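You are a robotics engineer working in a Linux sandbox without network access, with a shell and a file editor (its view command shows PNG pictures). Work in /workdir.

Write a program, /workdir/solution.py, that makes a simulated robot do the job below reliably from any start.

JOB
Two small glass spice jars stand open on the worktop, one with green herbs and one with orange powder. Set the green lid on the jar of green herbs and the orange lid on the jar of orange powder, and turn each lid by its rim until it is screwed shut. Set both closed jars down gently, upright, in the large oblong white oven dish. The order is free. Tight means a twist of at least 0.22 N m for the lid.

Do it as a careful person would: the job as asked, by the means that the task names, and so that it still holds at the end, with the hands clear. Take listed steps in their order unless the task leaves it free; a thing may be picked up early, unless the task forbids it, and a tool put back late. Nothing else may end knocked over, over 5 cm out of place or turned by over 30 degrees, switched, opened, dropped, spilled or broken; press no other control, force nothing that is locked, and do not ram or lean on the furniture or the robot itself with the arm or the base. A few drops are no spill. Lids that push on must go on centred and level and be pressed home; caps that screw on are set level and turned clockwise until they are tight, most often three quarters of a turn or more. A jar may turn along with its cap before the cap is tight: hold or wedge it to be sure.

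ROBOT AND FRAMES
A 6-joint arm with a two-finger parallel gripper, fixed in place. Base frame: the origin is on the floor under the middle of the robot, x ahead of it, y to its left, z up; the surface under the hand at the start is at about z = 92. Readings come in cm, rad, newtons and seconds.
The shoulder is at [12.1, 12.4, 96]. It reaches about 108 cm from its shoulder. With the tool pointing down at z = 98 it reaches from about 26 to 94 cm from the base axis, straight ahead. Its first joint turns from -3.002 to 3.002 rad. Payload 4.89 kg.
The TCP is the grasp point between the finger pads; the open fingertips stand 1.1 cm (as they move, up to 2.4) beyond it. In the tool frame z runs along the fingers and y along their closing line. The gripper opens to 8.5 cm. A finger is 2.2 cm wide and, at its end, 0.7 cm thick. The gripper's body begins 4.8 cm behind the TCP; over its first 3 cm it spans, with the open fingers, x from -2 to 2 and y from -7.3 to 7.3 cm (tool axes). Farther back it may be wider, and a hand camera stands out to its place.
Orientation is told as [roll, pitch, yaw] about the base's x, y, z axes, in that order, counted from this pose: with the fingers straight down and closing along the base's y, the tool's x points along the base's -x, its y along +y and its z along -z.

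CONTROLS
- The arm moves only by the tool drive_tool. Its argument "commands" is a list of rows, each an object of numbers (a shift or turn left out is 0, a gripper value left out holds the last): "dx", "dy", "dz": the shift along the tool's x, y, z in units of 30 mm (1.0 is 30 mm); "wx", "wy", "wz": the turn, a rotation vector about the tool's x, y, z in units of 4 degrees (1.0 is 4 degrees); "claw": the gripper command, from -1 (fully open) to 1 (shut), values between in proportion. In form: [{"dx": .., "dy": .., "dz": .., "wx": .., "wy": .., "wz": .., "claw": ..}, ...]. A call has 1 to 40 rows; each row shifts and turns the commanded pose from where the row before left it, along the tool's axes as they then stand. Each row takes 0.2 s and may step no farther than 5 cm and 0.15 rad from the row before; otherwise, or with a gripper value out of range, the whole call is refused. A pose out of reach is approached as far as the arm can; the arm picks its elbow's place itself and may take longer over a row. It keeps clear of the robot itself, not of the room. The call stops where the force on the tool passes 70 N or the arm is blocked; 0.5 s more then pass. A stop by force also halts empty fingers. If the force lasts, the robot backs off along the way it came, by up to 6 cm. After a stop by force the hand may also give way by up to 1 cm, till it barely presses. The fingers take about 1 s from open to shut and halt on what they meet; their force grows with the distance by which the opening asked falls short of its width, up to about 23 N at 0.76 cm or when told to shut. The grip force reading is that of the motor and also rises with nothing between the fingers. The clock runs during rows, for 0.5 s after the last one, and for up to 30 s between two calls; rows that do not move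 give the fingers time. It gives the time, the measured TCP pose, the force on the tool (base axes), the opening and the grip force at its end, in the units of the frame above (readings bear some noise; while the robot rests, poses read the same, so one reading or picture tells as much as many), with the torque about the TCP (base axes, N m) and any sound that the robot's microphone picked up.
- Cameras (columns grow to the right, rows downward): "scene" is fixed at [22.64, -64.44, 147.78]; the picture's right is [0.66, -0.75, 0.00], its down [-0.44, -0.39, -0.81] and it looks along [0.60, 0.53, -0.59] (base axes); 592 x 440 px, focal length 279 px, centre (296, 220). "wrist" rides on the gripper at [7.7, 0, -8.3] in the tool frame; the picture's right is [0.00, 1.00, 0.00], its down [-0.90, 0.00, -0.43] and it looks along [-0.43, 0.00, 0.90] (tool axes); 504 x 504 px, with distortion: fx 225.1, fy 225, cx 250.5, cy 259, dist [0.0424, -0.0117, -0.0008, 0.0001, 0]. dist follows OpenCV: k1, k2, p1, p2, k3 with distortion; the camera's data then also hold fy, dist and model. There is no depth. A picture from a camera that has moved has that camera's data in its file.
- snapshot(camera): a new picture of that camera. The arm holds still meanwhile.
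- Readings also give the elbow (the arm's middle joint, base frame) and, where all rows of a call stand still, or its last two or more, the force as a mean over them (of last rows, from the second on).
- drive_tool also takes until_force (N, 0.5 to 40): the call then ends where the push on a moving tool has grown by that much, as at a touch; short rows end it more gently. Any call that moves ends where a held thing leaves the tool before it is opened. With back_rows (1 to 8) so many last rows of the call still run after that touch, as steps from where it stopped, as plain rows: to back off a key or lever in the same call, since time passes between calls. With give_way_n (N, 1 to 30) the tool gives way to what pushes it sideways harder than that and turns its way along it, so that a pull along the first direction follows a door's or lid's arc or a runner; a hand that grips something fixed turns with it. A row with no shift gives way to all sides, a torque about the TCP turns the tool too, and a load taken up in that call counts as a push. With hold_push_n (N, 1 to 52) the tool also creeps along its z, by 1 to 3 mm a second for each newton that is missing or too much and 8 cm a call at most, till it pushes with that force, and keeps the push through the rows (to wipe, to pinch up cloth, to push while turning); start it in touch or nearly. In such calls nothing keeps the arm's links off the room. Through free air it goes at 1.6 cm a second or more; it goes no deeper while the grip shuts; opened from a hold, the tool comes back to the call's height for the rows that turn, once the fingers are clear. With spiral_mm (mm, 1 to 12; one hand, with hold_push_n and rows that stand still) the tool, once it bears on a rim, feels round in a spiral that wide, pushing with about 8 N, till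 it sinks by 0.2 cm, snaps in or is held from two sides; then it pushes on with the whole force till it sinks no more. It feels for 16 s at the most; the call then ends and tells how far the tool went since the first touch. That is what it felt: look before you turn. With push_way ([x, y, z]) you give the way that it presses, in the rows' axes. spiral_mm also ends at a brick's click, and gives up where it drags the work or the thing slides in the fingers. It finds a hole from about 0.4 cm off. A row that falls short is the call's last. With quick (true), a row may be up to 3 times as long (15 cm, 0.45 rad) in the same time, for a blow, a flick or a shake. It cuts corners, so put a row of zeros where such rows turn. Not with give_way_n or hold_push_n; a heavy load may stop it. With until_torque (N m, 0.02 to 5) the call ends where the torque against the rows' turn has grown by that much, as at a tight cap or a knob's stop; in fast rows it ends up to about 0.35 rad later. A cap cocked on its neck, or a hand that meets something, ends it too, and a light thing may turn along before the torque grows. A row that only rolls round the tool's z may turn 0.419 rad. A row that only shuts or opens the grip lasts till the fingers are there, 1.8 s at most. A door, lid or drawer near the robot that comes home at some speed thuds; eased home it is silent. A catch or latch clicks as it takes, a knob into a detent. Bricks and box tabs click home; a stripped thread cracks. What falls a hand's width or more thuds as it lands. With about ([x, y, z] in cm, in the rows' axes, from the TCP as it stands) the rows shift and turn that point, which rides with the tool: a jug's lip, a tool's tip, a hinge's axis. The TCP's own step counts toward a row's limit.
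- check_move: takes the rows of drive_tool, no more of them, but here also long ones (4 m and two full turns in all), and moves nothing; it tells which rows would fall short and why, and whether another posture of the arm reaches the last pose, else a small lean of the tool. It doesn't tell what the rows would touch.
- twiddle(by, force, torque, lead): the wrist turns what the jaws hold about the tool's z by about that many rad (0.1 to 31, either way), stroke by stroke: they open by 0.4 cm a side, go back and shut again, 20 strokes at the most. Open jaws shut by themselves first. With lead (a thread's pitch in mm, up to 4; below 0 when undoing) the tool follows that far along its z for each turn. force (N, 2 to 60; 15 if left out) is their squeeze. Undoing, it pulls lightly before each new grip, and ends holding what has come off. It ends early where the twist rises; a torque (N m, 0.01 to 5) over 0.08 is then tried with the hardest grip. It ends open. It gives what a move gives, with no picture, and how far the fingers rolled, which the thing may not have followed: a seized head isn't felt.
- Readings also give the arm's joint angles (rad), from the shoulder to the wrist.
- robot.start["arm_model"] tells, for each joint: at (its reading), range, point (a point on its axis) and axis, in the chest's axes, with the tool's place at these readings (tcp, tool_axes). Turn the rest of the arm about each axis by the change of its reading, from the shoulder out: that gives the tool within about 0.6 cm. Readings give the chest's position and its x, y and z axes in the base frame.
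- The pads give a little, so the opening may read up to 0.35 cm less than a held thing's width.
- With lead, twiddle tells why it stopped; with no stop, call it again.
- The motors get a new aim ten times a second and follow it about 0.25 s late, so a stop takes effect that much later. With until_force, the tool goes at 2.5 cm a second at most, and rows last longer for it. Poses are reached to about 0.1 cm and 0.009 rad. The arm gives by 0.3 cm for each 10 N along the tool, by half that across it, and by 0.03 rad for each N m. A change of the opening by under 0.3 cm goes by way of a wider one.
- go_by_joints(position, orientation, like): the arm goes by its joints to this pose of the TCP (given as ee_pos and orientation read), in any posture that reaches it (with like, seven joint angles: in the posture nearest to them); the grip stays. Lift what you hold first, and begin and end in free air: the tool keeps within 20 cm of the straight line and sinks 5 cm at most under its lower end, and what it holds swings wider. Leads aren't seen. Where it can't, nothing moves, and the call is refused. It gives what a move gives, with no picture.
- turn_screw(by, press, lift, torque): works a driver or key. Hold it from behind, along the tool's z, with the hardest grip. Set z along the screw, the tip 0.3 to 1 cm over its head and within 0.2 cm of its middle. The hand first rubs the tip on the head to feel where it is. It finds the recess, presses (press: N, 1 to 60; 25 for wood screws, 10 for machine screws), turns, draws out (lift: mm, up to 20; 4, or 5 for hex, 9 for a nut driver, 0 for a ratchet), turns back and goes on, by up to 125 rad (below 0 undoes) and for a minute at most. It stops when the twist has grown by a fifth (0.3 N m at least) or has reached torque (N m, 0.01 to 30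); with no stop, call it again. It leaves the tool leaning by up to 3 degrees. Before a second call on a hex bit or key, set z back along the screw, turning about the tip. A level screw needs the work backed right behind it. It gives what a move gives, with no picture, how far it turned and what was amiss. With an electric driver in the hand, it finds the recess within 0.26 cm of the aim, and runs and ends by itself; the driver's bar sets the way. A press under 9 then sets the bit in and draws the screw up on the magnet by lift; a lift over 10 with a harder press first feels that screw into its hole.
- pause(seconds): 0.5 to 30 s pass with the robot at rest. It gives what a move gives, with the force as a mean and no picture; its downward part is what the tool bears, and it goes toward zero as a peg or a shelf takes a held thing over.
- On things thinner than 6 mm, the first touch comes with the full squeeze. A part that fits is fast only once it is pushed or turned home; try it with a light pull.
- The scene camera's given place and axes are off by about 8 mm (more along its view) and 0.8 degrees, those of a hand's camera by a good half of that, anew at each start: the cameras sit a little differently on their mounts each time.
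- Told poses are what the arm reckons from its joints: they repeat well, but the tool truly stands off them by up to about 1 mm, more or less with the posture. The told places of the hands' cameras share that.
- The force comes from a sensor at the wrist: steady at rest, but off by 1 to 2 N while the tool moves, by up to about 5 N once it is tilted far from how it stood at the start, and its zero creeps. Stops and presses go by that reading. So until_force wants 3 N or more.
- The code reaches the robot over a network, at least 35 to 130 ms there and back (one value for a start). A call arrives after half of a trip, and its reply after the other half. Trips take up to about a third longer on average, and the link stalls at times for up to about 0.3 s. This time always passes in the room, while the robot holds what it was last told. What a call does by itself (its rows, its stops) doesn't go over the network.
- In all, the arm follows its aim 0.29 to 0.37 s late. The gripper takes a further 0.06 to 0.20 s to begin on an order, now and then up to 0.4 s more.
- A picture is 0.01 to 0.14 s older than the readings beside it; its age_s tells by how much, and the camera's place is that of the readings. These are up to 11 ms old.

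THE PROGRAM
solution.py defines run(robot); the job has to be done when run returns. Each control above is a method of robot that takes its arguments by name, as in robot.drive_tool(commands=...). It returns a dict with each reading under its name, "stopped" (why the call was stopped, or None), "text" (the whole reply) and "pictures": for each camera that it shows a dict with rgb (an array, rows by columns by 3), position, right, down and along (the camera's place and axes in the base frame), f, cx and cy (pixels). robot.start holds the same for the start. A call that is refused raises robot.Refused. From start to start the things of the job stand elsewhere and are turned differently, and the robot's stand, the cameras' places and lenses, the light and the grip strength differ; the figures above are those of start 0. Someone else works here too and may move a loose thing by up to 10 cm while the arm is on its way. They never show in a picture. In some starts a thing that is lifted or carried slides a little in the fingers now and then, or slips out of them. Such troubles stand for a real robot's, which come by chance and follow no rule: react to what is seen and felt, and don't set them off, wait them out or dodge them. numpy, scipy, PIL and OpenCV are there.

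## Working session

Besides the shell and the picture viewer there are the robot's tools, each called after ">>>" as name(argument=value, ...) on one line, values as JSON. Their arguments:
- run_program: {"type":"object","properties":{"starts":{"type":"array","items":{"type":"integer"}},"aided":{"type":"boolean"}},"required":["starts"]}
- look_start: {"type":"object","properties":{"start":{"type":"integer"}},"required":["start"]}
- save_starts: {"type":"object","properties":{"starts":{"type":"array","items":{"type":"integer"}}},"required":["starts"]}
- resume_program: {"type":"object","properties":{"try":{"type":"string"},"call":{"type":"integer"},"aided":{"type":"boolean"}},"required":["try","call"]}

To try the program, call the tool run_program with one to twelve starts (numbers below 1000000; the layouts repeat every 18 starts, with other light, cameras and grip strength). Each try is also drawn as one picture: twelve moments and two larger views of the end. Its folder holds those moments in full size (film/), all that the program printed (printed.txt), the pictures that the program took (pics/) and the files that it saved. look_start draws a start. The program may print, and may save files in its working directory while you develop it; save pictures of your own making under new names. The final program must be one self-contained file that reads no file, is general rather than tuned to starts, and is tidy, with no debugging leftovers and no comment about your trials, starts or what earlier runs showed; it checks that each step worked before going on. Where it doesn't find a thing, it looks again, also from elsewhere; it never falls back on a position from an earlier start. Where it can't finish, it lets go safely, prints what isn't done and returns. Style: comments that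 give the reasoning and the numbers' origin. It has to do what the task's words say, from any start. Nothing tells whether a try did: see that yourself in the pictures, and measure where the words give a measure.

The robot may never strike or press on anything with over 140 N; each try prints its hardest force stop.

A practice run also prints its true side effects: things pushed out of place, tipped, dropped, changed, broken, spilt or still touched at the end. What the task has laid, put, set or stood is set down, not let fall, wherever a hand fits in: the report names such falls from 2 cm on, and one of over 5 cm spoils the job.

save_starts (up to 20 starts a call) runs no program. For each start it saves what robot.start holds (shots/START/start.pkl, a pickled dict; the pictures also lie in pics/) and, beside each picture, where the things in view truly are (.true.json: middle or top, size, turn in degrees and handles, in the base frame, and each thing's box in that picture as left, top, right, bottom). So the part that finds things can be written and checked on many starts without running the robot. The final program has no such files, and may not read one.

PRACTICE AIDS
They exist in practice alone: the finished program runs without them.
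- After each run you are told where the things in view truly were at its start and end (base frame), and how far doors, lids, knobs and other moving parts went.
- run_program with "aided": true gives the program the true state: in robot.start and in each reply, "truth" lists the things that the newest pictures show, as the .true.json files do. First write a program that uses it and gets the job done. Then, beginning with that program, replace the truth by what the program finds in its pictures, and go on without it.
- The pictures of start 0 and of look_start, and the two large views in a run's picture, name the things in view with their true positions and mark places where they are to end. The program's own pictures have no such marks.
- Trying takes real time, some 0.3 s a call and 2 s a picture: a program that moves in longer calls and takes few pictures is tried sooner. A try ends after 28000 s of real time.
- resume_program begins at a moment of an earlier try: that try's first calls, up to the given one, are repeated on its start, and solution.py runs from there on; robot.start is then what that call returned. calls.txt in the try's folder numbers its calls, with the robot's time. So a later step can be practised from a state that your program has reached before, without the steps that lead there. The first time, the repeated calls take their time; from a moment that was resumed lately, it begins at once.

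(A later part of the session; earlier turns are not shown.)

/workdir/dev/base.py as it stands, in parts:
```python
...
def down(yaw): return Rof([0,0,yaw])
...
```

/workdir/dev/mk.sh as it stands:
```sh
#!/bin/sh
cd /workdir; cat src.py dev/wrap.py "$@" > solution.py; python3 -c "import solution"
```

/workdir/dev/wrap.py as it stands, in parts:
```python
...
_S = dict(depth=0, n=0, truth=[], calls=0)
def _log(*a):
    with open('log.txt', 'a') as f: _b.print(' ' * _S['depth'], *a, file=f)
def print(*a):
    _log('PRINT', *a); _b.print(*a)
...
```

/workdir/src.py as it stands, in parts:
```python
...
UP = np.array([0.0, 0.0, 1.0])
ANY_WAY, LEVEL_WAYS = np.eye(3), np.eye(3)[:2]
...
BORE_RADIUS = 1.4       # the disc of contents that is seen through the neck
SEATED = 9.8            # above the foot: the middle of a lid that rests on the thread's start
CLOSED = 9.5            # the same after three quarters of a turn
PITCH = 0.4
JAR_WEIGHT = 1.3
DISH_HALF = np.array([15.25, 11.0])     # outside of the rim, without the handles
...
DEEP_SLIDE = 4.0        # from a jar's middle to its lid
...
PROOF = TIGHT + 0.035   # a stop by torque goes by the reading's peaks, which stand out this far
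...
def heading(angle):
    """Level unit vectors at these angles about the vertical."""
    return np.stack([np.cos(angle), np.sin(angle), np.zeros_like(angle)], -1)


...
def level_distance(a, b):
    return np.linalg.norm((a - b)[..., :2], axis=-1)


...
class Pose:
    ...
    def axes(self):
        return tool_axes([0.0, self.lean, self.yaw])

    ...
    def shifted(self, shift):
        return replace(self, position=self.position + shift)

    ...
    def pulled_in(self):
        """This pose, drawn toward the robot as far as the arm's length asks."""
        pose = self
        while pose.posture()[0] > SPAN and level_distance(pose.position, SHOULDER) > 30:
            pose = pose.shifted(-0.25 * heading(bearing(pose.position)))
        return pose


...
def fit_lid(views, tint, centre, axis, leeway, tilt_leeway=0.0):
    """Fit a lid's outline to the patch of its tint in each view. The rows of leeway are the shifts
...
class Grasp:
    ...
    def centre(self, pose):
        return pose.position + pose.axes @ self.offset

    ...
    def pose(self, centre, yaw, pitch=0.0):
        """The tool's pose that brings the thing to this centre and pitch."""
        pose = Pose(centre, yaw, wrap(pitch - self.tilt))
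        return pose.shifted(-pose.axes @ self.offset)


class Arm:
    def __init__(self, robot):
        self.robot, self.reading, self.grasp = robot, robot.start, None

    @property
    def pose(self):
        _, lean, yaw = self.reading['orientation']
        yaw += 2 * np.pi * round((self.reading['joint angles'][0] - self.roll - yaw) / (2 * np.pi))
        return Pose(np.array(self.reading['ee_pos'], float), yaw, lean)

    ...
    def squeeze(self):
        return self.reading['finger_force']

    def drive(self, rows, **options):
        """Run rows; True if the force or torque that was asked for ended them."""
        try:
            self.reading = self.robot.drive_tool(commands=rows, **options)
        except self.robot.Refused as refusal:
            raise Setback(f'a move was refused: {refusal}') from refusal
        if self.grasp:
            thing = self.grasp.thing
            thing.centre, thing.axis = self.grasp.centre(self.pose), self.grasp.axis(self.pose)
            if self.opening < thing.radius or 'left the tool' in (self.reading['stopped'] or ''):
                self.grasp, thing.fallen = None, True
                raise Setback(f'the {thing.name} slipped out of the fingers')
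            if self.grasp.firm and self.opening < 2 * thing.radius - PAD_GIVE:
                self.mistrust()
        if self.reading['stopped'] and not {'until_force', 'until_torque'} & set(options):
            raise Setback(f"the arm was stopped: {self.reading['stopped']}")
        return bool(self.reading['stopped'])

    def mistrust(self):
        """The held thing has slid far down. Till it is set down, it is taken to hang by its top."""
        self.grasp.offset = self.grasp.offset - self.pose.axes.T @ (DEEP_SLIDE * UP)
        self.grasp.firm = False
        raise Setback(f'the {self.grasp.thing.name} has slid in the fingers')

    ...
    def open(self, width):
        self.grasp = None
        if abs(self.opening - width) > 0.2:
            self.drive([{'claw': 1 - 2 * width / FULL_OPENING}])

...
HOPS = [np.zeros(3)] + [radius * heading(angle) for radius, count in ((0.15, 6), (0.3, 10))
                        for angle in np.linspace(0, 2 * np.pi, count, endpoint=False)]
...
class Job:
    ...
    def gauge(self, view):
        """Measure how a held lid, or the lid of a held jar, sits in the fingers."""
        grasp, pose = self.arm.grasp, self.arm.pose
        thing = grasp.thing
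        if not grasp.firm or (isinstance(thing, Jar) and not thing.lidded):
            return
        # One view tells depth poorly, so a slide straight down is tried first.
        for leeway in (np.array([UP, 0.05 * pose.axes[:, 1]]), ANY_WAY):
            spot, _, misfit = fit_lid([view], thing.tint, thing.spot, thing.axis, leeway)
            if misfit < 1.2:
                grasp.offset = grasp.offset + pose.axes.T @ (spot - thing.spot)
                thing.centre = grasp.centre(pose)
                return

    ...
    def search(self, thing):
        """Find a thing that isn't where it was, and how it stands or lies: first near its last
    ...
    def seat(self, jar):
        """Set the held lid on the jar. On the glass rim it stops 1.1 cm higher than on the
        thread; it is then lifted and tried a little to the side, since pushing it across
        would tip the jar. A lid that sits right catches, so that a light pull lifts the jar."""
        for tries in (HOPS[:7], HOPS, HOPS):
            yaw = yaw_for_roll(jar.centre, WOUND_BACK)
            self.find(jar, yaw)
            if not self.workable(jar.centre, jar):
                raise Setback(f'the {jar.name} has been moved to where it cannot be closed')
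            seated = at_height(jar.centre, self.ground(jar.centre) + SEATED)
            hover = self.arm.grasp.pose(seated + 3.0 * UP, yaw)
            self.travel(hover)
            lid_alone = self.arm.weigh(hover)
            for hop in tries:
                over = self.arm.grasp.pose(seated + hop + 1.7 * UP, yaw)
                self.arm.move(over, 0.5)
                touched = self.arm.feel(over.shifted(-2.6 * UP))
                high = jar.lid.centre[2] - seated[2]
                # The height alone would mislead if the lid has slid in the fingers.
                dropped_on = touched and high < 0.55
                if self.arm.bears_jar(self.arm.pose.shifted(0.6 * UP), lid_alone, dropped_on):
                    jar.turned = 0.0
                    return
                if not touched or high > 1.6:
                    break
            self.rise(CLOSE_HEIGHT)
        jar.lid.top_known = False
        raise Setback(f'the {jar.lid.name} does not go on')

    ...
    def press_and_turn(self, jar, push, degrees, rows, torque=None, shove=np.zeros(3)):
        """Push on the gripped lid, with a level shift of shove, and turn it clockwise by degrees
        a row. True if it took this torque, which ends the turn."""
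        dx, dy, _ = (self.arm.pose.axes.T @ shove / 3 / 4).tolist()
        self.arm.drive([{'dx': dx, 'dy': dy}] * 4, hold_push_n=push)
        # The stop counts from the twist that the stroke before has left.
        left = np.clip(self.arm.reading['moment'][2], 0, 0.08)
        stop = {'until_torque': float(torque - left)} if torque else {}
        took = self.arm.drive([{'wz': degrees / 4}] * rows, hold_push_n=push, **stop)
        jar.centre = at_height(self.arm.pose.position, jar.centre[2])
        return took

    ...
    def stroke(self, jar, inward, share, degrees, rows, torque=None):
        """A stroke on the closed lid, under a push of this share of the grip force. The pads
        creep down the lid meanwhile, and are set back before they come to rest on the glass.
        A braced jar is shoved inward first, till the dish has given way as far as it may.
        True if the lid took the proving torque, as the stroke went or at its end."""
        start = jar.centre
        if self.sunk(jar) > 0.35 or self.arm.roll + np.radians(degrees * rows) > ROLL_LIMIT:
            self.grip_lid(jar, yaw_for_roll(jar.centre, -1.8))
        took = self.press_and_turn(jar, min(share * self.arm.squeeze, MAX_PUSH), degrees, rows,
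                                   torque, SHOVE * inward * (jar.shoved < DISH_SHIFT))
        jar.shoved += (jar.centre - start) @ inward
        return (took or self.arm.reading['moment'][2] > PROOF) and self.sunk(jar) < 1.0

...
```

```bash
cd /workdir && python3 - <<'EOF'
s = open('src.py').read()
def rep(a, b, n=1):
    global s
    assert s.count(a) == n, (s.count(a), a)
    s = s.replace(a, b)
rep("""        # One view tells depth poorly, so a slide straight down is tried first.
        for leeway in (np.array([UP, 0.05 * pose.axes[:, 1]]), ANY_WAY):
            spot, _, misfit = fit_lid([view], thing.tint, thing.spot, thing.axis, leeway)
            if misfit < 1.2:
""", """        # One view tells depth poorly, so the height is kept unless the outline's size speaks
        # against that, as it does from a slide of 0.3 cm on. A slide is most likely straight down.
        slide = np.array([UP, 0.05 * pose.axes[:, 1]])
        for leeway, tolerance in ((LEVEL_WAYS, 0.9), (slide, 1.2), (ANY_WAY, 1.2)):
            spot, _, misfit = fit_lid([view], thing.tint, thing.spot, thing.axis, leeway)
            if misfit < tolerance:
""")
rep("""SEATED = 9.8            # above the foot: the middle of a lid that rests on the thread's start
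CLOSED = 9.5            # the same after three quarters of a turn
""", """SEATED = 9.8            # above the foot: the middle of a lid that rests on the thread's start
CLOSED = 9.5            # the same after three quarters of a turn
RIM_STEP = 1.1          # a lid that stands on the glass rim is this much higher than a seated one
""")
rep('''        """Set the held lid on the jar. On the glass rim it stops 1.1 cm higher than on the
        thread; it is then lifted and tried a little to the side, since pushing it across
        would tip the jar. A lid that sits right catches, so that a light pull lifts the jar."""
        for tries in (HOPS[:7], HOPS, HOPS):
''', '''        """Set the held lid on the jar. If it stops on the glass rim, it is lifted and tried a
        little to the side, since pushing it across would tip the jar. A lid that sits right
        catches, so that a light pull lifts the jar."""
        for tries in (HOPS[:7], HOPS[:7], HOPS, HOPS):
''')
rep("""                high = jar.lid.centre[2] - seated[2]
                # The height alone would mislead if the lid has slid in the fingers.
                dropped_on = touched and high < 0.55
""", """                off_rim = jar.lid.centre[2] - seated[2] - RIM_STEP
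                # The height alone would mislead if the lid has slid in the fingers.
                dropped_on = touched and off_rim < -RIM_STEP / 2
""")
rep("""                if not touched or high > 1.6:
                    break
""", """                if not touched or abs(off_rim) > 0.2:   # it has slid, and is gauged anew
                    self.arm.slid(touched * np.clip(off_rim, -1.5, 1.0))
                    break
""")
rep('''    def mistrust(self):
        """The held thing has slid far down. Till it is set down, it is taken to hang by its top."""
        self.grasp.offset = self.grasp.offset - self.pose.axes.T @ (DEEP_SLIDE * UP)
''', '''    def slid(self, distance):
        """Note that the held thing sits this much lower in the fingers than was thought."""
        self.grasp.offset = self.grasp.offset - self.pose.axes.T @ (distance * UP)

    def mistrust(self):
        """The held thing has slid far down. Till it is set down, it is taken to hang by its top."""
        self.slid(DEEP_SLIDE)
''')
rep("""        self.robot, self.reading, self.grasp = robot, robot.start, None
""", """        self.robot, self.reading, self.grasp = robot, robot.start, None
        self.twist_zero = 0.0
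""")
rep("""        return self.reading['finger_force']

""", '''        return self.reading['finger_force']

    @property
    def twist(self):
        """The torque against a clockwise turn of the upright hand."""
        return self.reading['moment'][2] - self.twist_zero

''')
rep("""        if self.grasp:
            thing = self.grasp.thing
            thing.centre, thing.axis""", """        if self.squeeze < 1 and abs(self.pose.lean) < 0.05:     # the sensor's zero creeps
            self.twist_zero += self.twist / 4
        if self.grasp:
            thing = self.grasp.thing
            thing.centre, thing.axis""")
rep("np.clip(self.arm.reading['moment'][2], 0, 0.08)", "np.clip(self.arm.twist, 0, 0.08)")
rep("self.arm.reading['moment'][2] > PROOF", "self.arm.twist > PROOF")
open('src.py', 'w').write(s)
EOF
awk 'length>100' src.py; sed -n '/def seat/,/def grip_lid/p' src.py
python3 - <<'EOF'
import glob,re,numpy as np
for f in sorted(glob.glob('/workdir/runs/064*/log.txt')):
    Z=[]
    for l in open(f):
        m=re.search(r't (\S+) \S+ \S+ \S+ o \S+ (\S+) \S+ F .* M \S+ \S+ (\S+) op \S+ (\S+) j6',l)
        if m and float(m[4])<1 and abs(float(m[2]))<0.05: Z.append((float(m[1]),float(m[3])))
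    Z=np.array(Z); print(f[14:25],[round(c[:,1].mean(),3) for c in np.array_split(Z,6)],round(np.diff(Z[:,1]).std()/1.41,3))
EOF
```

```text
    def seat(self, jar):
        """Set the held lid on the jar. If it stops on the glass rim, it is lifted and tried a
        little to the side, since pushing it across would tip the jar. A lid that sits right
        catches, so that a light pull lifts the jar."""
        for tries in (HOPS[:7], HOPS[:7], HOPS, HOPS):
            yaw = yaw_for_roll(jar.centre, WOUND_BACK)
            self.find(jar, yaw)
            if not self.workable(jar.centre, jar):
                raise Setback(f'the {jar.name} has been moved to where it cannot be closed')
            seated = at_height(jar.centre, self.ground(jar.centre) + SEATED)
            hover = self.arm.grasp.pose(seated + 3.0 * UP, yaw)
            self.travel(hover)
            lid_alone = self.arm.weigh(hover)
            for hop in tries:
                over = self.arm.grasp.pose(seated + hop + 1.7 * UP, yaw)
                self.arm.move(over, 0.5)
                touched = self.arm.feel(over.shifted(-2.6 * UP))
                off_rim = jar.lid.centre[2] - seated[2] - RIM_STEP
                # The height alone would mislead if the lid has slid in the fingers.
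                dropped_on = touched and off_rim < -RIM_STEP / 2
                if self.arm.bears_jar(self.arm.pose.shifted(0.6 * UP), lid_alone, dropped_on):
                    jar.turned = 0.0
                    return
                if not touched or abs(off_rim) > 0.2:   # it has slid, and is gauged anew
                    self.arm.slid(touched * np.clip(off_rim, -1.5, 1.0))
                    break
            self.rise(CLOSE_HEIGHT)
        jar.lid.top_known = False
        raise Setback(f'the {jar.lid.name} does not go on')

    def grip_lid(self, jar, yaw):
064_start54 [np.float64(0.004), np.float64(0.009), np.float64(0.005), np.float64(0.001), np.float64(0.011), np.float64(0.001)] 0.013
064_start57 [np.float64(0.002), np.float64(0.004), np.float64(0.006), np.float64(0.009), np.float64(0.008), np.float64(0.007)] 0.009
064_start68 [np.float64(0.015), np.float64(0.014), np.float64(0.019), np.float64(0.016), np.float64(0.011), np.float64(0.009)] 0.013
064_start69 [np.float64(0.016), np.float64(0.017), np.float64(0.019), np.float64(0.011), np.float64(0.012), np.float64(0.019)] 0.012
064_start70 [np.float64(0.0), np.float64(0.002), np.float64(0.006), np.float64(0.013), np.float64(0.016), np.float64(0.019)] 0.01
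064_start71 [np.float64(0.029), np.float64(0.029), np.float64(0.033), np.float64(0.029), np.float64(0.034), np.float64(0.027)] 0.011
064_start72 [np.float64(0.014), np.float64(0.008), np.float64(0.007), np.float64(0.012), np.float64(0.011), np.float64(0.009)] 0.011
064_start73 [np.float64(0.001), np.float64(-0.006), np.float64(-0.004), np.float64(-0.004), np.float64(-0.009), np.float64(-0.011)] 0.012
064_start74 [np.float64(-0.008), np.float64(-0.012), np.float64(-0.019), np.float64(-0.015), np.float64(-0.009), np.float64(-0.011)] 0.014
064_start75 [np.float64(0.012), np.float64(0.03), np.float64(0.028), np.float64(0.031), np.float64(0.029), np.float64(0.03)] 0.016
```

```bash
cd /workdir && sed -i 's/self.arm.slid(touched \* np.clip(off_rim, -1.5, 1.0))/self.arm.slid(off_rim if touched else 0.0)/' src.py && cat dev/moved.py && ls runs/064_start57 | grep -v "snap_\|job_" && grep -n "pinpoint" runs/064_start57/log.txt | cut -c1-170 | head -20; grep -n "pinpoint" runs/057_start64/log.txt | cut -c1-170 | head
```

```text
# things whose true place differs between the first pictures that show them, before the arm touches anything
import pickle, glob, re, numpy as np, sys
for d in sorted(glob.glob('runs/*_start*')):
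    if d[5:8] < sys.argv[1] or not glob.glob(d + '/snap_13.pkl'): continue
    seen = {}
    for n in range(1, 14):
        for t in pickle.load(open(f'{d}/snap_{n}.pkl', 'rb')).get('truth', []):
            if t['name'] in ('spice jar', 'lid', 'oven dish') and t['centre'][2] < 99:
                c = np.array(t['centre'][:2]); L = seen.setdefault(t['name'], [])
                if all(np.linalg.norm(c - x) > 0.5 for x, _ in L): L.append((c, n))
    for k, L in seen.items():
        if len(L) > (1 if k == 'oven dish' else 2): print(d, k, L)
calls.txt
film
film.png
log.txt
pics
printed.txt
solution.py
state.pkl
37:    = pinpoint V11 <orange lid [72.03  3.05 92.9 ] ax[0. 0. 1.]> -> [[72.09  3.02 92.9 ],True]
43:   = pinpoint V12 <orange lid [72.09  3.02 92.9 ] ax[0. 0. 1.]> -> [[72.13  2.99 92.9 ],True]
68:    = pinpoint V13 <jar of orange powder [ 73.  -18.2  97. ] ax[0. 0. 1.]> -> [[ 73.11 -18.45  98.5 ],True]
193:     = pinpoint V14 <jar of orange powder [ 73.56 -18.68  97.2 ] ax[0. 0. 1.]> -> [[ 73.44 -18.65 101.5 ],True]
199:    = pinpoint V15 <jar of orange powder [ 73.44 -18.65  97.2 ] ax[0. 0. 1.]> -> [[ 73.4  -18.78 101.5 ],True]
241:    = pinpoint V17 <jar of orange powder [ 52.54 -36.32  97.2 ] ax[0. 0. 1.]> -> [[ 52.47 -36.29 101.5 ],True]
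287:    = pinpoint V18 <jar of orange powder [ 52.86 -38.79  97.2 ] ax[0. 0. 1.]> -> [[ 52.8  -38.76 101.5 ],True]
294:   = pinpoint V19 <jar of orange powder [ 52.8  -38.76  97.2 ] ax[0. 0. 1.]> -> [[ 52.78 -38.83 101.5 ],True]
344:     = pinpoint V23 <jar of orange powder [ 48.21 -32.52  94.15] ax[-0.7   0.71  0.  ]> -> [[ 45.23 -29.47  94.15],True]
400:     = pinpoint V27 <jar of orange powder [ 46.   -30.83  94.15] ax[-0.78  0.63  0.  ]> -> [[ 42.75 -28.14  94.15],True]
438:    = pinpoint V28 <jar of orange powder [ 44.92 -29.97  97.2 ] ax[ 0. -0.  1.]> -> [[ 44.76 -29.79 101.5 ],True]
444:   = pinpoint V29 <jar of orange powder [ 44.76 -29.79  97.2 ] ax[ 0. -0.  1.]> -> [[ 45.09 -29.85 101.5 ],True]
491:     = pinpoint V31 <jar of green herbs [ 90.98 -24.04  97.  ] ax[0. 0. 1.]> -> [[ 91.61 -24.14  98.5 ],True]
496:    = pinpoint V32 <jar of green herbs [ 91.61 -24.14  97.  ] ax[0. 0. 1.]> -> [[ 90.95 -24.14  98.5 ],False]
531:    = pinpoint V33 <green lid [ 88.4 -13.2  92.9] ax[0. 0. 1.]> -> [[ 88.37 -13.28  92.9 ],True]
537:   = pinpoint V34 <green lid [ 88.37 -13.28  92.9 ] ax[0. 0. 1.]> -> [[ 88.37 -13.26  92.9 ],True]
563:    = pinpoint V35 <jar of green herbs [ 74.95 -18.02  97.  ] ax[ 0. -0.  1.]> -> [[ 74.84 -17.91  98.5 ],True]
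630:    = pinpoint V36 <jar of green herbs [ 74.84 -17.91  97.  ] ax[ 0. -0.  1.]> -> [[ 74.84 -17.92  98.5 ],True]
707:     = pinpoint V37 <jar of green herbs [ 75.06 -18.01  97.2 ] ax[ 0. -0.  1.]> -> [[ 75.02 -17.92 101.5 ],True]
713:    = pinpoint V38 <jar of green herbs [ 75.02 -17.92  97.2 ] ax[ 0. -0.  1.]> -> [[ 75.02 -17.95 101.5 ],True]
37:    = pinpoint V11 <orange lid [72.   3.  92.9] ax[0. 0. 1.]> -> [[72.04  3.01 92.9 ],True]
43:   = pinpoint V12 <orange lid [72.04  3.01 92.9 ] ax[0. 0. 1.]> -> [[72.1   3.01 92.9 ],True]
68:    = pinpoint V13 <jar of orange powder [ 69.07 -16.1   97.  ] ax[0. 0. 1.]> -> [[ 69.16 -16.1   98.5 ],True]
169:    = pinpoint V14 <jar of orange powder [ 69.4  -16.45  97.2 ] ax[0. 0. 1.]> -> [[ 69.35 -16.31 101.5 ],True]
175:   = pinpoint V15 <jar of orange powder [ 69.35 -16.31  97.2 ] ax[0. 0. 1.]> -> [[ 69.27 -16.1  101.5 ],True]
222:    = pinpoint V17 <green lid [ 88.39 -13.36  92.9 ] ax[0. 0. 1.]> -> [[ 88.33 -13.26  92.9 ],True]
228:   = pinpoint V18 <green lid [ 88.33 -13.26  92.9 ] ax[0. 0. 1.]> -> [[ 88.32 -13.24  92.9 ],True]
254:    = pinpoint V19 <jar of green herbs [ 74.25 -21.76  97.  ] ax[0. 0. 1.]> -> [[ 74.51 -21.78  98.5 ],True]
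341:    = pinpoint V20 <jar of green herbs [ 74.56 -22.03  97.2 ] ax[0. 0. 1.]> -> [[ 74.48 -21.87 101.5 ],True]
347:   = pinpoint V21 <jar of green herbs [ 74.48 -21.87  97.2 ] ax[0. 0. 1.]> -> [[ 74.44 -21.84 101.5 ],True]
```

```bash
cd /workdir && cat > dev/moved2.py <<'EOF'
# big jumps between where the program believed a thing and where the next look found it
import glob,re,sys,numpy as np
def vec(s): return np.array([float(x) for x in s.split()])
for f in sorted(sum((glob.glob(f'runs/{p}*_start*/log.txt') for p in sys.argv[1:]),[])):
    last={}
    for i,l in enumerate(open(f)):
        m=re.search(r'> (find|pick|seat|locate \S+) <([a-z ]+) \[([^\]]*)\]',l)
        if m and m[1]=='find': last[m[2]]=vec(m[3])
        m=re.search(r'pinpoint \S+ <([a-z ]+) \[([^\]]*)\] ax\[([^\]]*)\].*-> \[(\[[^\]]*\]|None)',l)
        if m and m[1] in last and vec(m[3])[2]>.9:
            d=np.inf if m[4]=='None' else np.linalg.norm((vec(m[4][1:-1])-last[m[1]])[:2])
            if d>2.3: print(f[5:16],i,m[1],round(d,1))
        if 'find_dish' in l and 'V1,' not in l and 'inspect' not in prev[0]+prev[1]+prev[2]+prev[3]: pass
        prev=(['']*4 if i==0 else prev)[1:]+[l]
EOF
python3 dev/moved2.py 03 04 05 06 | head -40; python3 dev/moved.py 030 | head
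```

```text
036_start43 449 jar of green herbs 4.1
036_start43 454 jar of green herbs 4.2
036_start43 461 jar of green herbs 4.0
051_start55 533 jar of green herbs 2.8
051_start55 538 jar of green herbs 2.8
051_start55 545 jar of green herbs 2.7
057_start54 684 jar of green herbs 2.6
057_start54 689 jar of green herbs 2.6
057_start54 696 jar of green herbs 2.7
057_start57 415 green lid 3.3
057_start57 419 green lid 4.5
057_start57 423 green lid 4.9
057_start57 427 green lid 4.9
057_start57 433 green lid 2.4
057_start57 444 green lid 2.5
057_start57 448 green lid 2.6
057_start57 465 green lid 2.4
057_start57 469 green lid 2.5
057_start57 494 green lid 2.4
057_start57 498 green lid 2.6
057_start57 519 green lid 2.4
057_start57 536 green lid 2.4
057_start57 540 green lid 2.6
057_start57 565 green lid 2.3
057_start57 569 green lid 2.5
057_start57 586 green lid 2.4
057_start57 590 green lid 2.6
057_start57 611 green lid 2.4
057_start57 640 green lid 2.4
057_start57 657 green lid 2.4
057_start57 661 green lid 2.5
057_start57 678 green lid 2.3
057_start57 682 green lid 2.5
057_start57 707 green lid 2.4
057_start57 711 green lid 2.6
057_start57 732 green lid 2.4
057_start57 749 green lid 2.4
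057_start57 753 green lid 2.5
057_start57 782 green lid 2.5
057_start57 803 green lid 2.4
runs/035_start37 lid [(array([72.1,  2.8]), 1), (array([ 88.4, -13.4]), 1), (array([70.9, -0.9]), 13)]
runs/035_start38 lid [(array([65.1,  9.9]), 1), (array([81.3, -6.4]), 1), (array([60.9,  7. ]), 13)]
runs/039_start40 lid [(array([65. ,  9.9]), 1), (array([81.3, -6.3]), 1), (array([61. ,  8.1]), 13)]
runs/045_start40 lid [(array([65. ,  9.9]), 1), (array([81.3, -6.3]), 1), (array([61.6,  0.7]), 3), (array([60.1,  3.1]), 8), (array([60.1,  1.1]), 11)]
runs/046_start40 lid [(array([65. ,  9.9]), 1), (array([81.3, -6.3]), 1), (array([66.1,  9.1]), 2), (array([56.9,  0.2]), 8)]
runs/047_start40 spice jar [(array([ 70.4, -18.4]), 1), (array([68.7, -5.6]), 1), (array([ 56.8, -18.6]), 3), (array([60.6, -9.2]), 7), (array([ 63.4, -16.7]), 9)]
runs/047_start40 oven dish [(array([ 55.4, -29.9]), 1), (array([ 49.6, -39.2]), 3)]
runs/047_start40 lid [(array([81.3, -6.3]), 1), (array([ 57.7, -14.2]), 3), (array([ 62.1, -12.4]), 9)]
runs/048_start40 spice jar [(array([ 70.4, -18.4]), 1), (array([68.7, -5.6]), 1), (array([ 54.1, -28.4]), 3), (array([ 50.1, -23.5]), 8), (array([57.3, -6.3]), 12), (array([57., -3.]), 13)]
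runs/048_start40 lid [(array([81.3, -6.3]), 1), (array([ 48. , -19.5]), 8), (array([54.5, -2.8]), 12)]
```

```bash
cd /workdir && cat > dev/h_move.py <<'EOF'

# pretend that things are moved, by shifting where the program believes them to be
_travel = Job.travel; _M = dict(rng=None)
def _travel2(self, goal):
    if len(self.room) and _S['n'] >= 10:
        if _M['rng'] is None: _M['rng'] = np.random.default_rng(int(abs(self.dish.centre[0]) * 1000)); _M['left'] = 6
        rng = _M['rng']
        if _M['left'] and rng.random() < 0.22:
            things = [t for t in self.loose if level_distance(t.centre, self.arm.pose.position) > 6 and not getattr(t, 'placed', False)]
            if not any(j.placed for j in self.jars) and level_distance(self.dish.centre, self.arm.pose.position) > 20: things.append(self.dish)
            near = sorted(things, key=lambda t: level_distance(t.centre, goal.position))
            if near:
                t = near[0] if rng.random() < 0.6 else things[rng.integers(len(things))]
                d = rng.uniform(3, 10) * heading(np.array(rng.uniform(0, 6.28))); t.centre = t.centre + d; _M['left'] -= 1
                aimed = level_distance(t.centre - d, goal.position) < 9
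                _log('MOVED', getattr(t, 'name', 'dish'), d, aimed)
                if aimed: goal = goal.shifted(d).pulled_in()
    return _travel(self, goal)
Job.travel = _travel2
EOF
sh dev/mk.sh dev/h_move.py
```

```text
(no output)
```

>>> run_program(starts=[69,70,73,76,77,78], aided=true)

```text
start 69: the program ran to its end; ended at 386 s after 235 calls; force stops 0; side effects: none; picture: runs/065_start69/film.png
truly, at the start (base frame, cm): spice jar middle [84.8, -26.2, 97.0], turned 125.0 degrees; spice jar middle [74.1, -22.6, 97.0], turned 90.0 degrees; oven dish middle [57.5, -47.0, 95.0], turned 5.0 degrees
truly, at the end (base frame, cm): spice jar middle [52.5, -47.6, 97.6], turned -130.0 degrees; spice jar middle [62.4, -46.6, 97.6], turned -128.0 degrees; oven dish middle [57.5, -47.0, 95.0], turned 5.0 degrees; lid middle [52.5, -47.6, 102.1], turned 62.0 degrees; lid middle [62.4, -46.6, 102.1], turned 102.0 degrees; sweet pepper tuna can ring pull middle [84.5, -67.4, 100.4], turned to -0.0 degrees (shut 0.0, open 95.0); sweet pepper tuna can lid middle [85.4, -67.7, 100.2], turned -51.0 degrees; ring-pull sweet pepper tuna can middle [85.4, -67.7, 98.4], turned -51.0 degrees; ring-pull hot pepper tuna can middle [85.4, -67.8, 94.1], turned -47.0 degrees
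truly, parts that move: sweet pepper tuna can ring pull turns from 0 (shut) to 95 (open) degrees: -0 at the start, -0 to -0 on the way, -0 at the end
[o 266 True G41]
[g 263 True G41]
The jar of orange powder is done.
The jar of green herbs is done.

start 70: the program ran to its end; ended at 529 s after 333 calls; force stops 0; side effects: none; picture: runs/065_start70/film.png
truly, at the start (base frame, cm): spice jar middle [91.5, -21.6, 97.0], turned 110.0 degrees; spice jar middle [75.2, -17.3, 97.0], turned -129.0 degrees; oven dish middle [54.4, -38.4, 95.0], turned -54.0 degrees; lid middle [72.1, 2.9, 92.9], turned -45.0 degrees
truly, at the end (base frame, cm): spice jar middle [57.2, -42.2, 97.6], turned -127.0 degrees; spice jar middle [51.3, -34.5, 97.6], turned -2.0 degrees; oven dish middle [54.4, -38.4, 95.0], turned -54.0 degrees; lid middle [51.3, -34.5, 102.1], turned 91.0 degrees; lid middle [57.2, -42.2, 102.1], turned 110.0 degrees
truly, parts that move: sweet pepper tuna can ring pull turns from 0 (shut) to 95 (open) degrees: -0 at the start, -0 to -0 on the way, -0 at the end; cutlery drawer slides from 0 (shut) to 400 (open) mm: 0 at the start, 0 to 0 on the way, 0 at the end; unsalted corn tuna can ring pull turns from 0 (shut) to 95 (open) degrees: -0 at the start, -0 to -0 on the way, -0 at the end; towel drawer slides from 0 (shut) to 400 (open) mm: 0 at the start, 0 to 0 on the way, 0 at the end
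[o 262 True G33]
Trying again: the jar of orange powder has slid in the fingers.
Trying again: something was in the way.
[g 261 True G32]
Trying again: the jar of green herbs slipped out of the fingers.
The jar of orange powder is done.
The jar of green herbs is done.

start 73: the program ran to its end; ended at 481 s after 277 calls; force stops 0; side effects: none; picture: runs/065_start73/film.png
truly, at the start (base frame, cm): spice jar middle [88.3, -22.8, 97.0], turned 125.0 degrees; spice jar middle [61.7, -10.9, 97.0], turned 20.0 degrees; oven dish middle [49.2, -27.5, 95.0], turned 156.0 degrees; lid middle [72.1, 2.9, 92.9], turned -45.0 degrees
truly, at the end (base frame, cm): spice jar middle [53.6, -29.5, 97.6], turned -177.0 degrees; spice jar middle [44.5, -25.3, 97.6], turned 158.0 degrees; oven dish middle [49.2, -27.5, 95.0], turned 156.0 degrees; lid middle [53.6, -29.5, 102.1], turned 51.0 degrees; lid middle [44.5, -25.3, 102.1], turned 174.0 degrees
truly, parts that move: sweet pepper tuna can ring pull turns from 0 (shut) to 95 (open) degrees: -0 at the start, -0 to -0 on the way, -0 at the end
[o 264 True G38]
[g 262 True G39]
The jar of orange powder is done.
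The jar of green herbs is done.

start 76: the program ran to its end; ended at 469 s after 280 calls; force stops 0; side effects: none; picture: runs/065_start76/film.png
truly, at the start (base frame, cm): spice jar middle [70.4, -18.4, 97.0], turned -140.0 degrees; spice jar middle [68.2, -5.1, 97.0], turned -79.0 degrees; oven dish middle [55.4, -29.9, 95.0], turned -33.0 degrees; lid middle [65.0, 9.9, 92.9], turned -45.0 degrees
truly, at the end (base frame, cm): spice jar middle [59.6, -32.7, 97.6], turned 20.0 degrees; spice jar middle [51.2, -27.5, 97.6], turned 60.0 degrees; oven dish middle [55.4, -29.9, 95.0], turned -33.0 degrees; lid middle [59.6, -32.7, 102.1], turned 123.0 degrees; lid middle [51.2, -27.5, 102.1], turned 103.0 degrees; ring-pull sweet pepper tuna can middle [81.8, -57.1, 98.4], turned -51.0 degrees; measuring jug middle [94.9, -29.6, 98.3], turned -51.0 degrees
truly, parts that move: sweet pepper tuna can ring pull turns from 0 (shut) to 95 (open) degrees: -0 at the start, -0 to -0 on the way, -0 at the end; unsalted corn tuna can ring pull turns from 0 (shut) to 95 (open) degrees: -0 at the start, -0 to -0 on the way, -0 at the end; cutlery drawer slides from 0 (shut) to 400 (open) mm: 0 at the start, 0 to 0 on the way, 0 at the end; towel drawer slides from 0 (shut) to 400 (open) mm: 0 at the start, 0 to 0 on the way, 0 at the end
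[o 265 True G44]
Trying again: something was in the way.
Trying again: something was in the way.
[g 267 True G45]
The jar of orange powder is done.
The jar of green herbs is done.

start 77: the program ran to its end; ended at 757 s after 441 calls; force stops 0; side effects: none; picture: runs/065_start77/film.png
truly, at the start (base frame, cm): spice jar middle [78.8, -10.1, 97.0], turned -63.0 degrees; spice jar middle [71.1, -3.9, 97.0], turned 119.0 degrees; oven dish middle [50.7, -21.4, 95.0], turned -165.0 degrees; lid middle [72.1, 9.9, 92.9], turned -45.0 degrees
truly, at the end (base frame, cm): spice jar middle [45.9, -24.8, 97.6], turned -176.0 degrees; spice jar middle [55.8, -21.6, 97.6], turned 7.0 degrees; oven dish middle [50.8, -23.4, 95.0], turned -163.0 degrees; lid middle [45.9, -24.8, 102.1], turned -170.0 degrees; lid middle [55.8, -21.6, 102.1], turned -154.0 degrees
truly, parts that move: sweet pepper tuna can ring pull turns from 0 (shut) to 95 (open) degrees: -0 at the start, -0 to -0 on the way, -0 at the end
[o 255 True G28]
[o 259 True G28]
[g 260 True G28]
[g 262 True G28]
The jar of orange powder is done.
The jar of green herbs is done.

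start 78: the program ran to its end; ended at 804 s after 460 calls; force stops 0; side effects: none; picture: runs/065_start78/film.png
truly, at the start (base frame, cm): spice jar middle [82.6, -22.7, 97.0], turned -158.0 degrees; spice jar middle [80.5, -6.8, 97.0], turned 136.0 degrees; oven dish middle [43.0, -38.6, 95.0], turned -59.0 degrees; lid middle [72.1, 9.9, 92.9], turned -45.0 degrees
truly, at the end (base frame, cm): spice jar middle [45.0, -43.4, 97.6], turned 44.0 degrees; spice jar middle [39.1, -34.7, 97.6], turned -11.0 degrees; oven dish middle [41.8, -38.9, 95.0], turned -58.0 degrees; lid middle [39.1, -34.7, 102.1], turned 26.0 degrees; lid middle [45.0, -43.4, 102.1], turned 162.0 degrees
truly, parts that move: sweet pepper tuna can ring pull turns from 0 (shut) to 95 (open) degrees: -0 at the start, -0 to -0 on the way, -0 at the end; cutlery drawer slides from 0 (shut) to 400 (open) mm: 0 at the start, 0 to 0 on the way, 0 at the end; towel drawer slides from 0 (shut) to 400 (open) mm: 0 at the start, 0 to 0 on the way, 0 at the end; unsalted corn tuna can ring pull turns from 0 (shut) to 95 (open) degrees: -0 at the start, -0 to -0 on the way, -0 at the end
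Trying again: the orange lid has slid in the fingers.
Trying again: the orange lid slipped out of the fingers.
Trying again: something was in the way.
[o 260 True G29]
[o 262 True G29]
[g 260 True G28]
[g 264 True G28]
The jar of orange powder is done.
The jar of green herbs is done.
```

```bash
cd /workdir; for s in 69 70 73 76 77 78; do echo == $s; cut -c1-200 runs/065_start$s/log.txt | sed 's/ o [-0-9. ]* F/ F/' | grep -B3 "in the way\|orange lid has slid\|orange lid slipped" | cut -c1-190;  grep "MOVED" runs/065_start$s/log.txt | tr -s ' ' | tr '\n' ';'; echo; done; python3 dev/seat2.py 065
```

```text
== 69
 MOVED orange lid [1.22 5.55 0. ] True; MOVED jar of orange powder [5.61 6.91 0. ] True; MOVED jar of green herbs [-9.66 -2.02 0. ] False;
== 70
   = pinpoint V20 <jar of orange powder [ 74.76 -17.89  97.2 ] ax[0. 0. 1.]> -> [[ 74.78 -17.9  101.5 ],True]
   #129 16 until_f=6.00 t 208.6 72.43 -15.96 103.95 F -0.5 0.7 3.2 M -0.03 -0.13 0.02 op 6.76 0.3 j6 -2.199 STOP7: force on tool c
   #130 1 t 209.5 71.34 -15.17 105.7 F -0.3 0.8 0.8 M -0.11 -0.06 0.0 op 6.76 0.1 j6 -2.182 
 PRINT Trying again: something was in the way.
 MOVED green lid [0.47 4.08 0. ] False; MOVED jar of orange powder [-3.47 2.64 0. ] True; MOVED jar of green herbs [ 1.83 -3.76 0. ] False; MOVED jar of green herbs [-4.33 -4.52 0. ] False; MOVED green lid [7.07 2.84 0. ] False; MOVED green lid [-8.05 5.45 0. ] True;
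== 73
 MOVED jar of green herbs [ 0.53 -5.34 0. ] True;
== 76
   = pinpoint V21 <green lid [80.29 -6.16 92.9 ] ax[0. 0. 1.]> -> [[81.27 -6.55 92.9 ],True]
   #135 12 until_f=6.00 t 230.3 80.43 -5.11 95.55 F 0.2 0.4 0.1 M -0.04 0.03 0.02 op 6.28 0.1 j6 1.613 STOP10: force on tool  l 81.4 -6.5 92.9 -46.0 0
   #136 1 t 231.2 78.18 -2.24 97.19 F 0.0 0.1 0.2 M -0.01 0.02 0.03 op 6.28 0.1 j6 1.646 
 PRINT Trying again: something was in the way.
--
   = pinpoint V30 <green lid [81.83 -6.41 92.9 ] ax[0. 0. 1.]> -> [[81.21 -6.44 92.9 ],True]
   #161 11 until_f=6.00 t 274.3 81.57 -7.88 95.57 F 0.3 0.2 2.9 M -0.05 0.06 0.02 op 6.32 0.1 j6 2.78 STOP10: force on tool  l 81.2 -6.1 93.0 -45.0 2
   #162 1 t 275.2 81.9 -11.25 96.95 F -0.9 0.8 -0.1 M -0.14 -0.12 0.02 op 6.28 0.0 j6 2.74 
 PRINT Trying again: something was in the way.
 MOVED dish [5.96 4.93 0. ] False; MOVED green lid [-2.98 4.23 0. ] True; MOVED jar of green herbs [ 5.98 -4.18 0. ] False; MOVED jar of green herbs [3.32 0.3 0. ] True; MOVED green lid [-5.21 -6.79 0. ] False; MOVED green lid [ 0.69 -4.69 0. ] True;
== 77
 MOVED dish [-3.35 -3.95 0. ] False; MOVED dish [-3.98 3.05 0. ] False; MOVED jar of orange powder [ 7.08 -5.9 0. ] True; MOVED jar of green herbs [-1.92 4.47 0. ] False; MOVED green lid [-3.16 0.58 0. ] True; MOVED jar of green herbs [-4.42 7.27 0. ] True;
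== 78
  > seat <jar of orange powder [80.5  -6.78 97.  ] ax[0. 0. 1.]>
   > find <jar of orange powder [80.5  -6.78 97.  ] ax[0. 0. 1.]> 2.33
    #43 5 t 72.6 72.23 9.98 107.11 F 0.0 0.5 -0.2 M -0.06 -0.01 -0.02 op 2.68 0.9 j6 2.396  heard: thud
 PRINT Trying again: the orange lid has slid in the fingers.
 STATE 43
 #44 1 t 73.6 72.21 10.01 107.47 F -0.7 -0.5 0.2 M 0.08 -0.1 0.0 op 0.0 22.2 j6 2.396 STOP1: held thing left
 PRINT Trying again: the orange lid slipped out of the fingers.
--
     #98 16 until_f=6.00 t 173.6 63.32 5.58 99.41 F -1.7 0.3 0.1 M 0.02 -0.15 0.21 op 6.36 0.0 j6 2.297 
     #99 18 until_f=6.00 t 176.6 66.77 3.48 97.11 F -1.3 1.4 2.0 M -0.03 -0.21 0.21 op 6.36 0.5 j6 2.257 STOP12: force on tool 
     #100 2 t 177.8 63.18 5.61 99.2 F -1.3 0.5 -0.4 M -0.05 -0.08 0.15 op 6.36 0.1 j6 2.297 
 PRINT Trying again: something was in the way.
 MOVED green lid [8.27 5.37 0. ] False; MOVED orange lid [7.42 2.28 0. ] True; MOVED orange lid [-6.18 3.89 0. ] True; MOVED jar of orange powder [3.73 0.58 0. ] False; MOVED orange lid [6.62 2.05 0. ] True; MOVED jar of orange powder [4.21 5.85 0. ] True;
065_start69 hops 3 gauge dz 0.00 fit 0.60 true dz 0.02 miss along -0.09 across 0.05 jar err -0.08 0.20
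065_start69 hops 1 gauge dz 0.00 fit 0.59 true dz 0.11 miss along 0.00 across 0.00 jar err -0.09 0.19
065_start70 hops 1 gauge dz -0.97 fit 0.53 true dz 0.11 miss along 0.00 across 0.00 jar err 12.37 4.75
065_start70 hops 1 gauge dz 0.00 fit 0.60 true dz -0.03 miss along -0.06 across -0.08 jar err 0.14 0.11
065_start73 hops 1 gauge dz 0.00 fit 0.48 true dz -0.00 miss along -0.08 across 0.06 jar err 0.14 0.03
065_start73 hops 2 gauge dz 0.00 fit 0.73 true dz 0.34 miss along -0.22 across 0.03 jar err 0.14 0.01
065_start76 hops 1 gauge dz 0.00 fit 0.32 true dz 0.01 miss along 0.00 across 0.00 jar err -0.15 0.06
065_start76 hops 1 gauge dz 0.00 fit 0.42 true dz -0.04 miss along -0.02 across -0.22 jar err -0.07 -0.03
065_start77 hops 1 gauge dz 0.00 fit 0.22 true dz -0.08 miss along 0.14 across 0.00 jar err -0.07 0.10
065_start77 hops 1 gauge dz 0.00 fit 0.41 true dz -0.05 miss along 0.00 across 0.00 jar err -0.13 0.05
065_start78 hops 1 gauge dz 0.00 fit 0.45 true dz 0.06 miss along -0.14 across -0.00 jar err -0.12 -0.17
065_start78 hops 1 gauge dz -1.92 fit 1.82 true dz 0.88 miss along 0.03 across -0.14 jar err -0.09 -0.14
```

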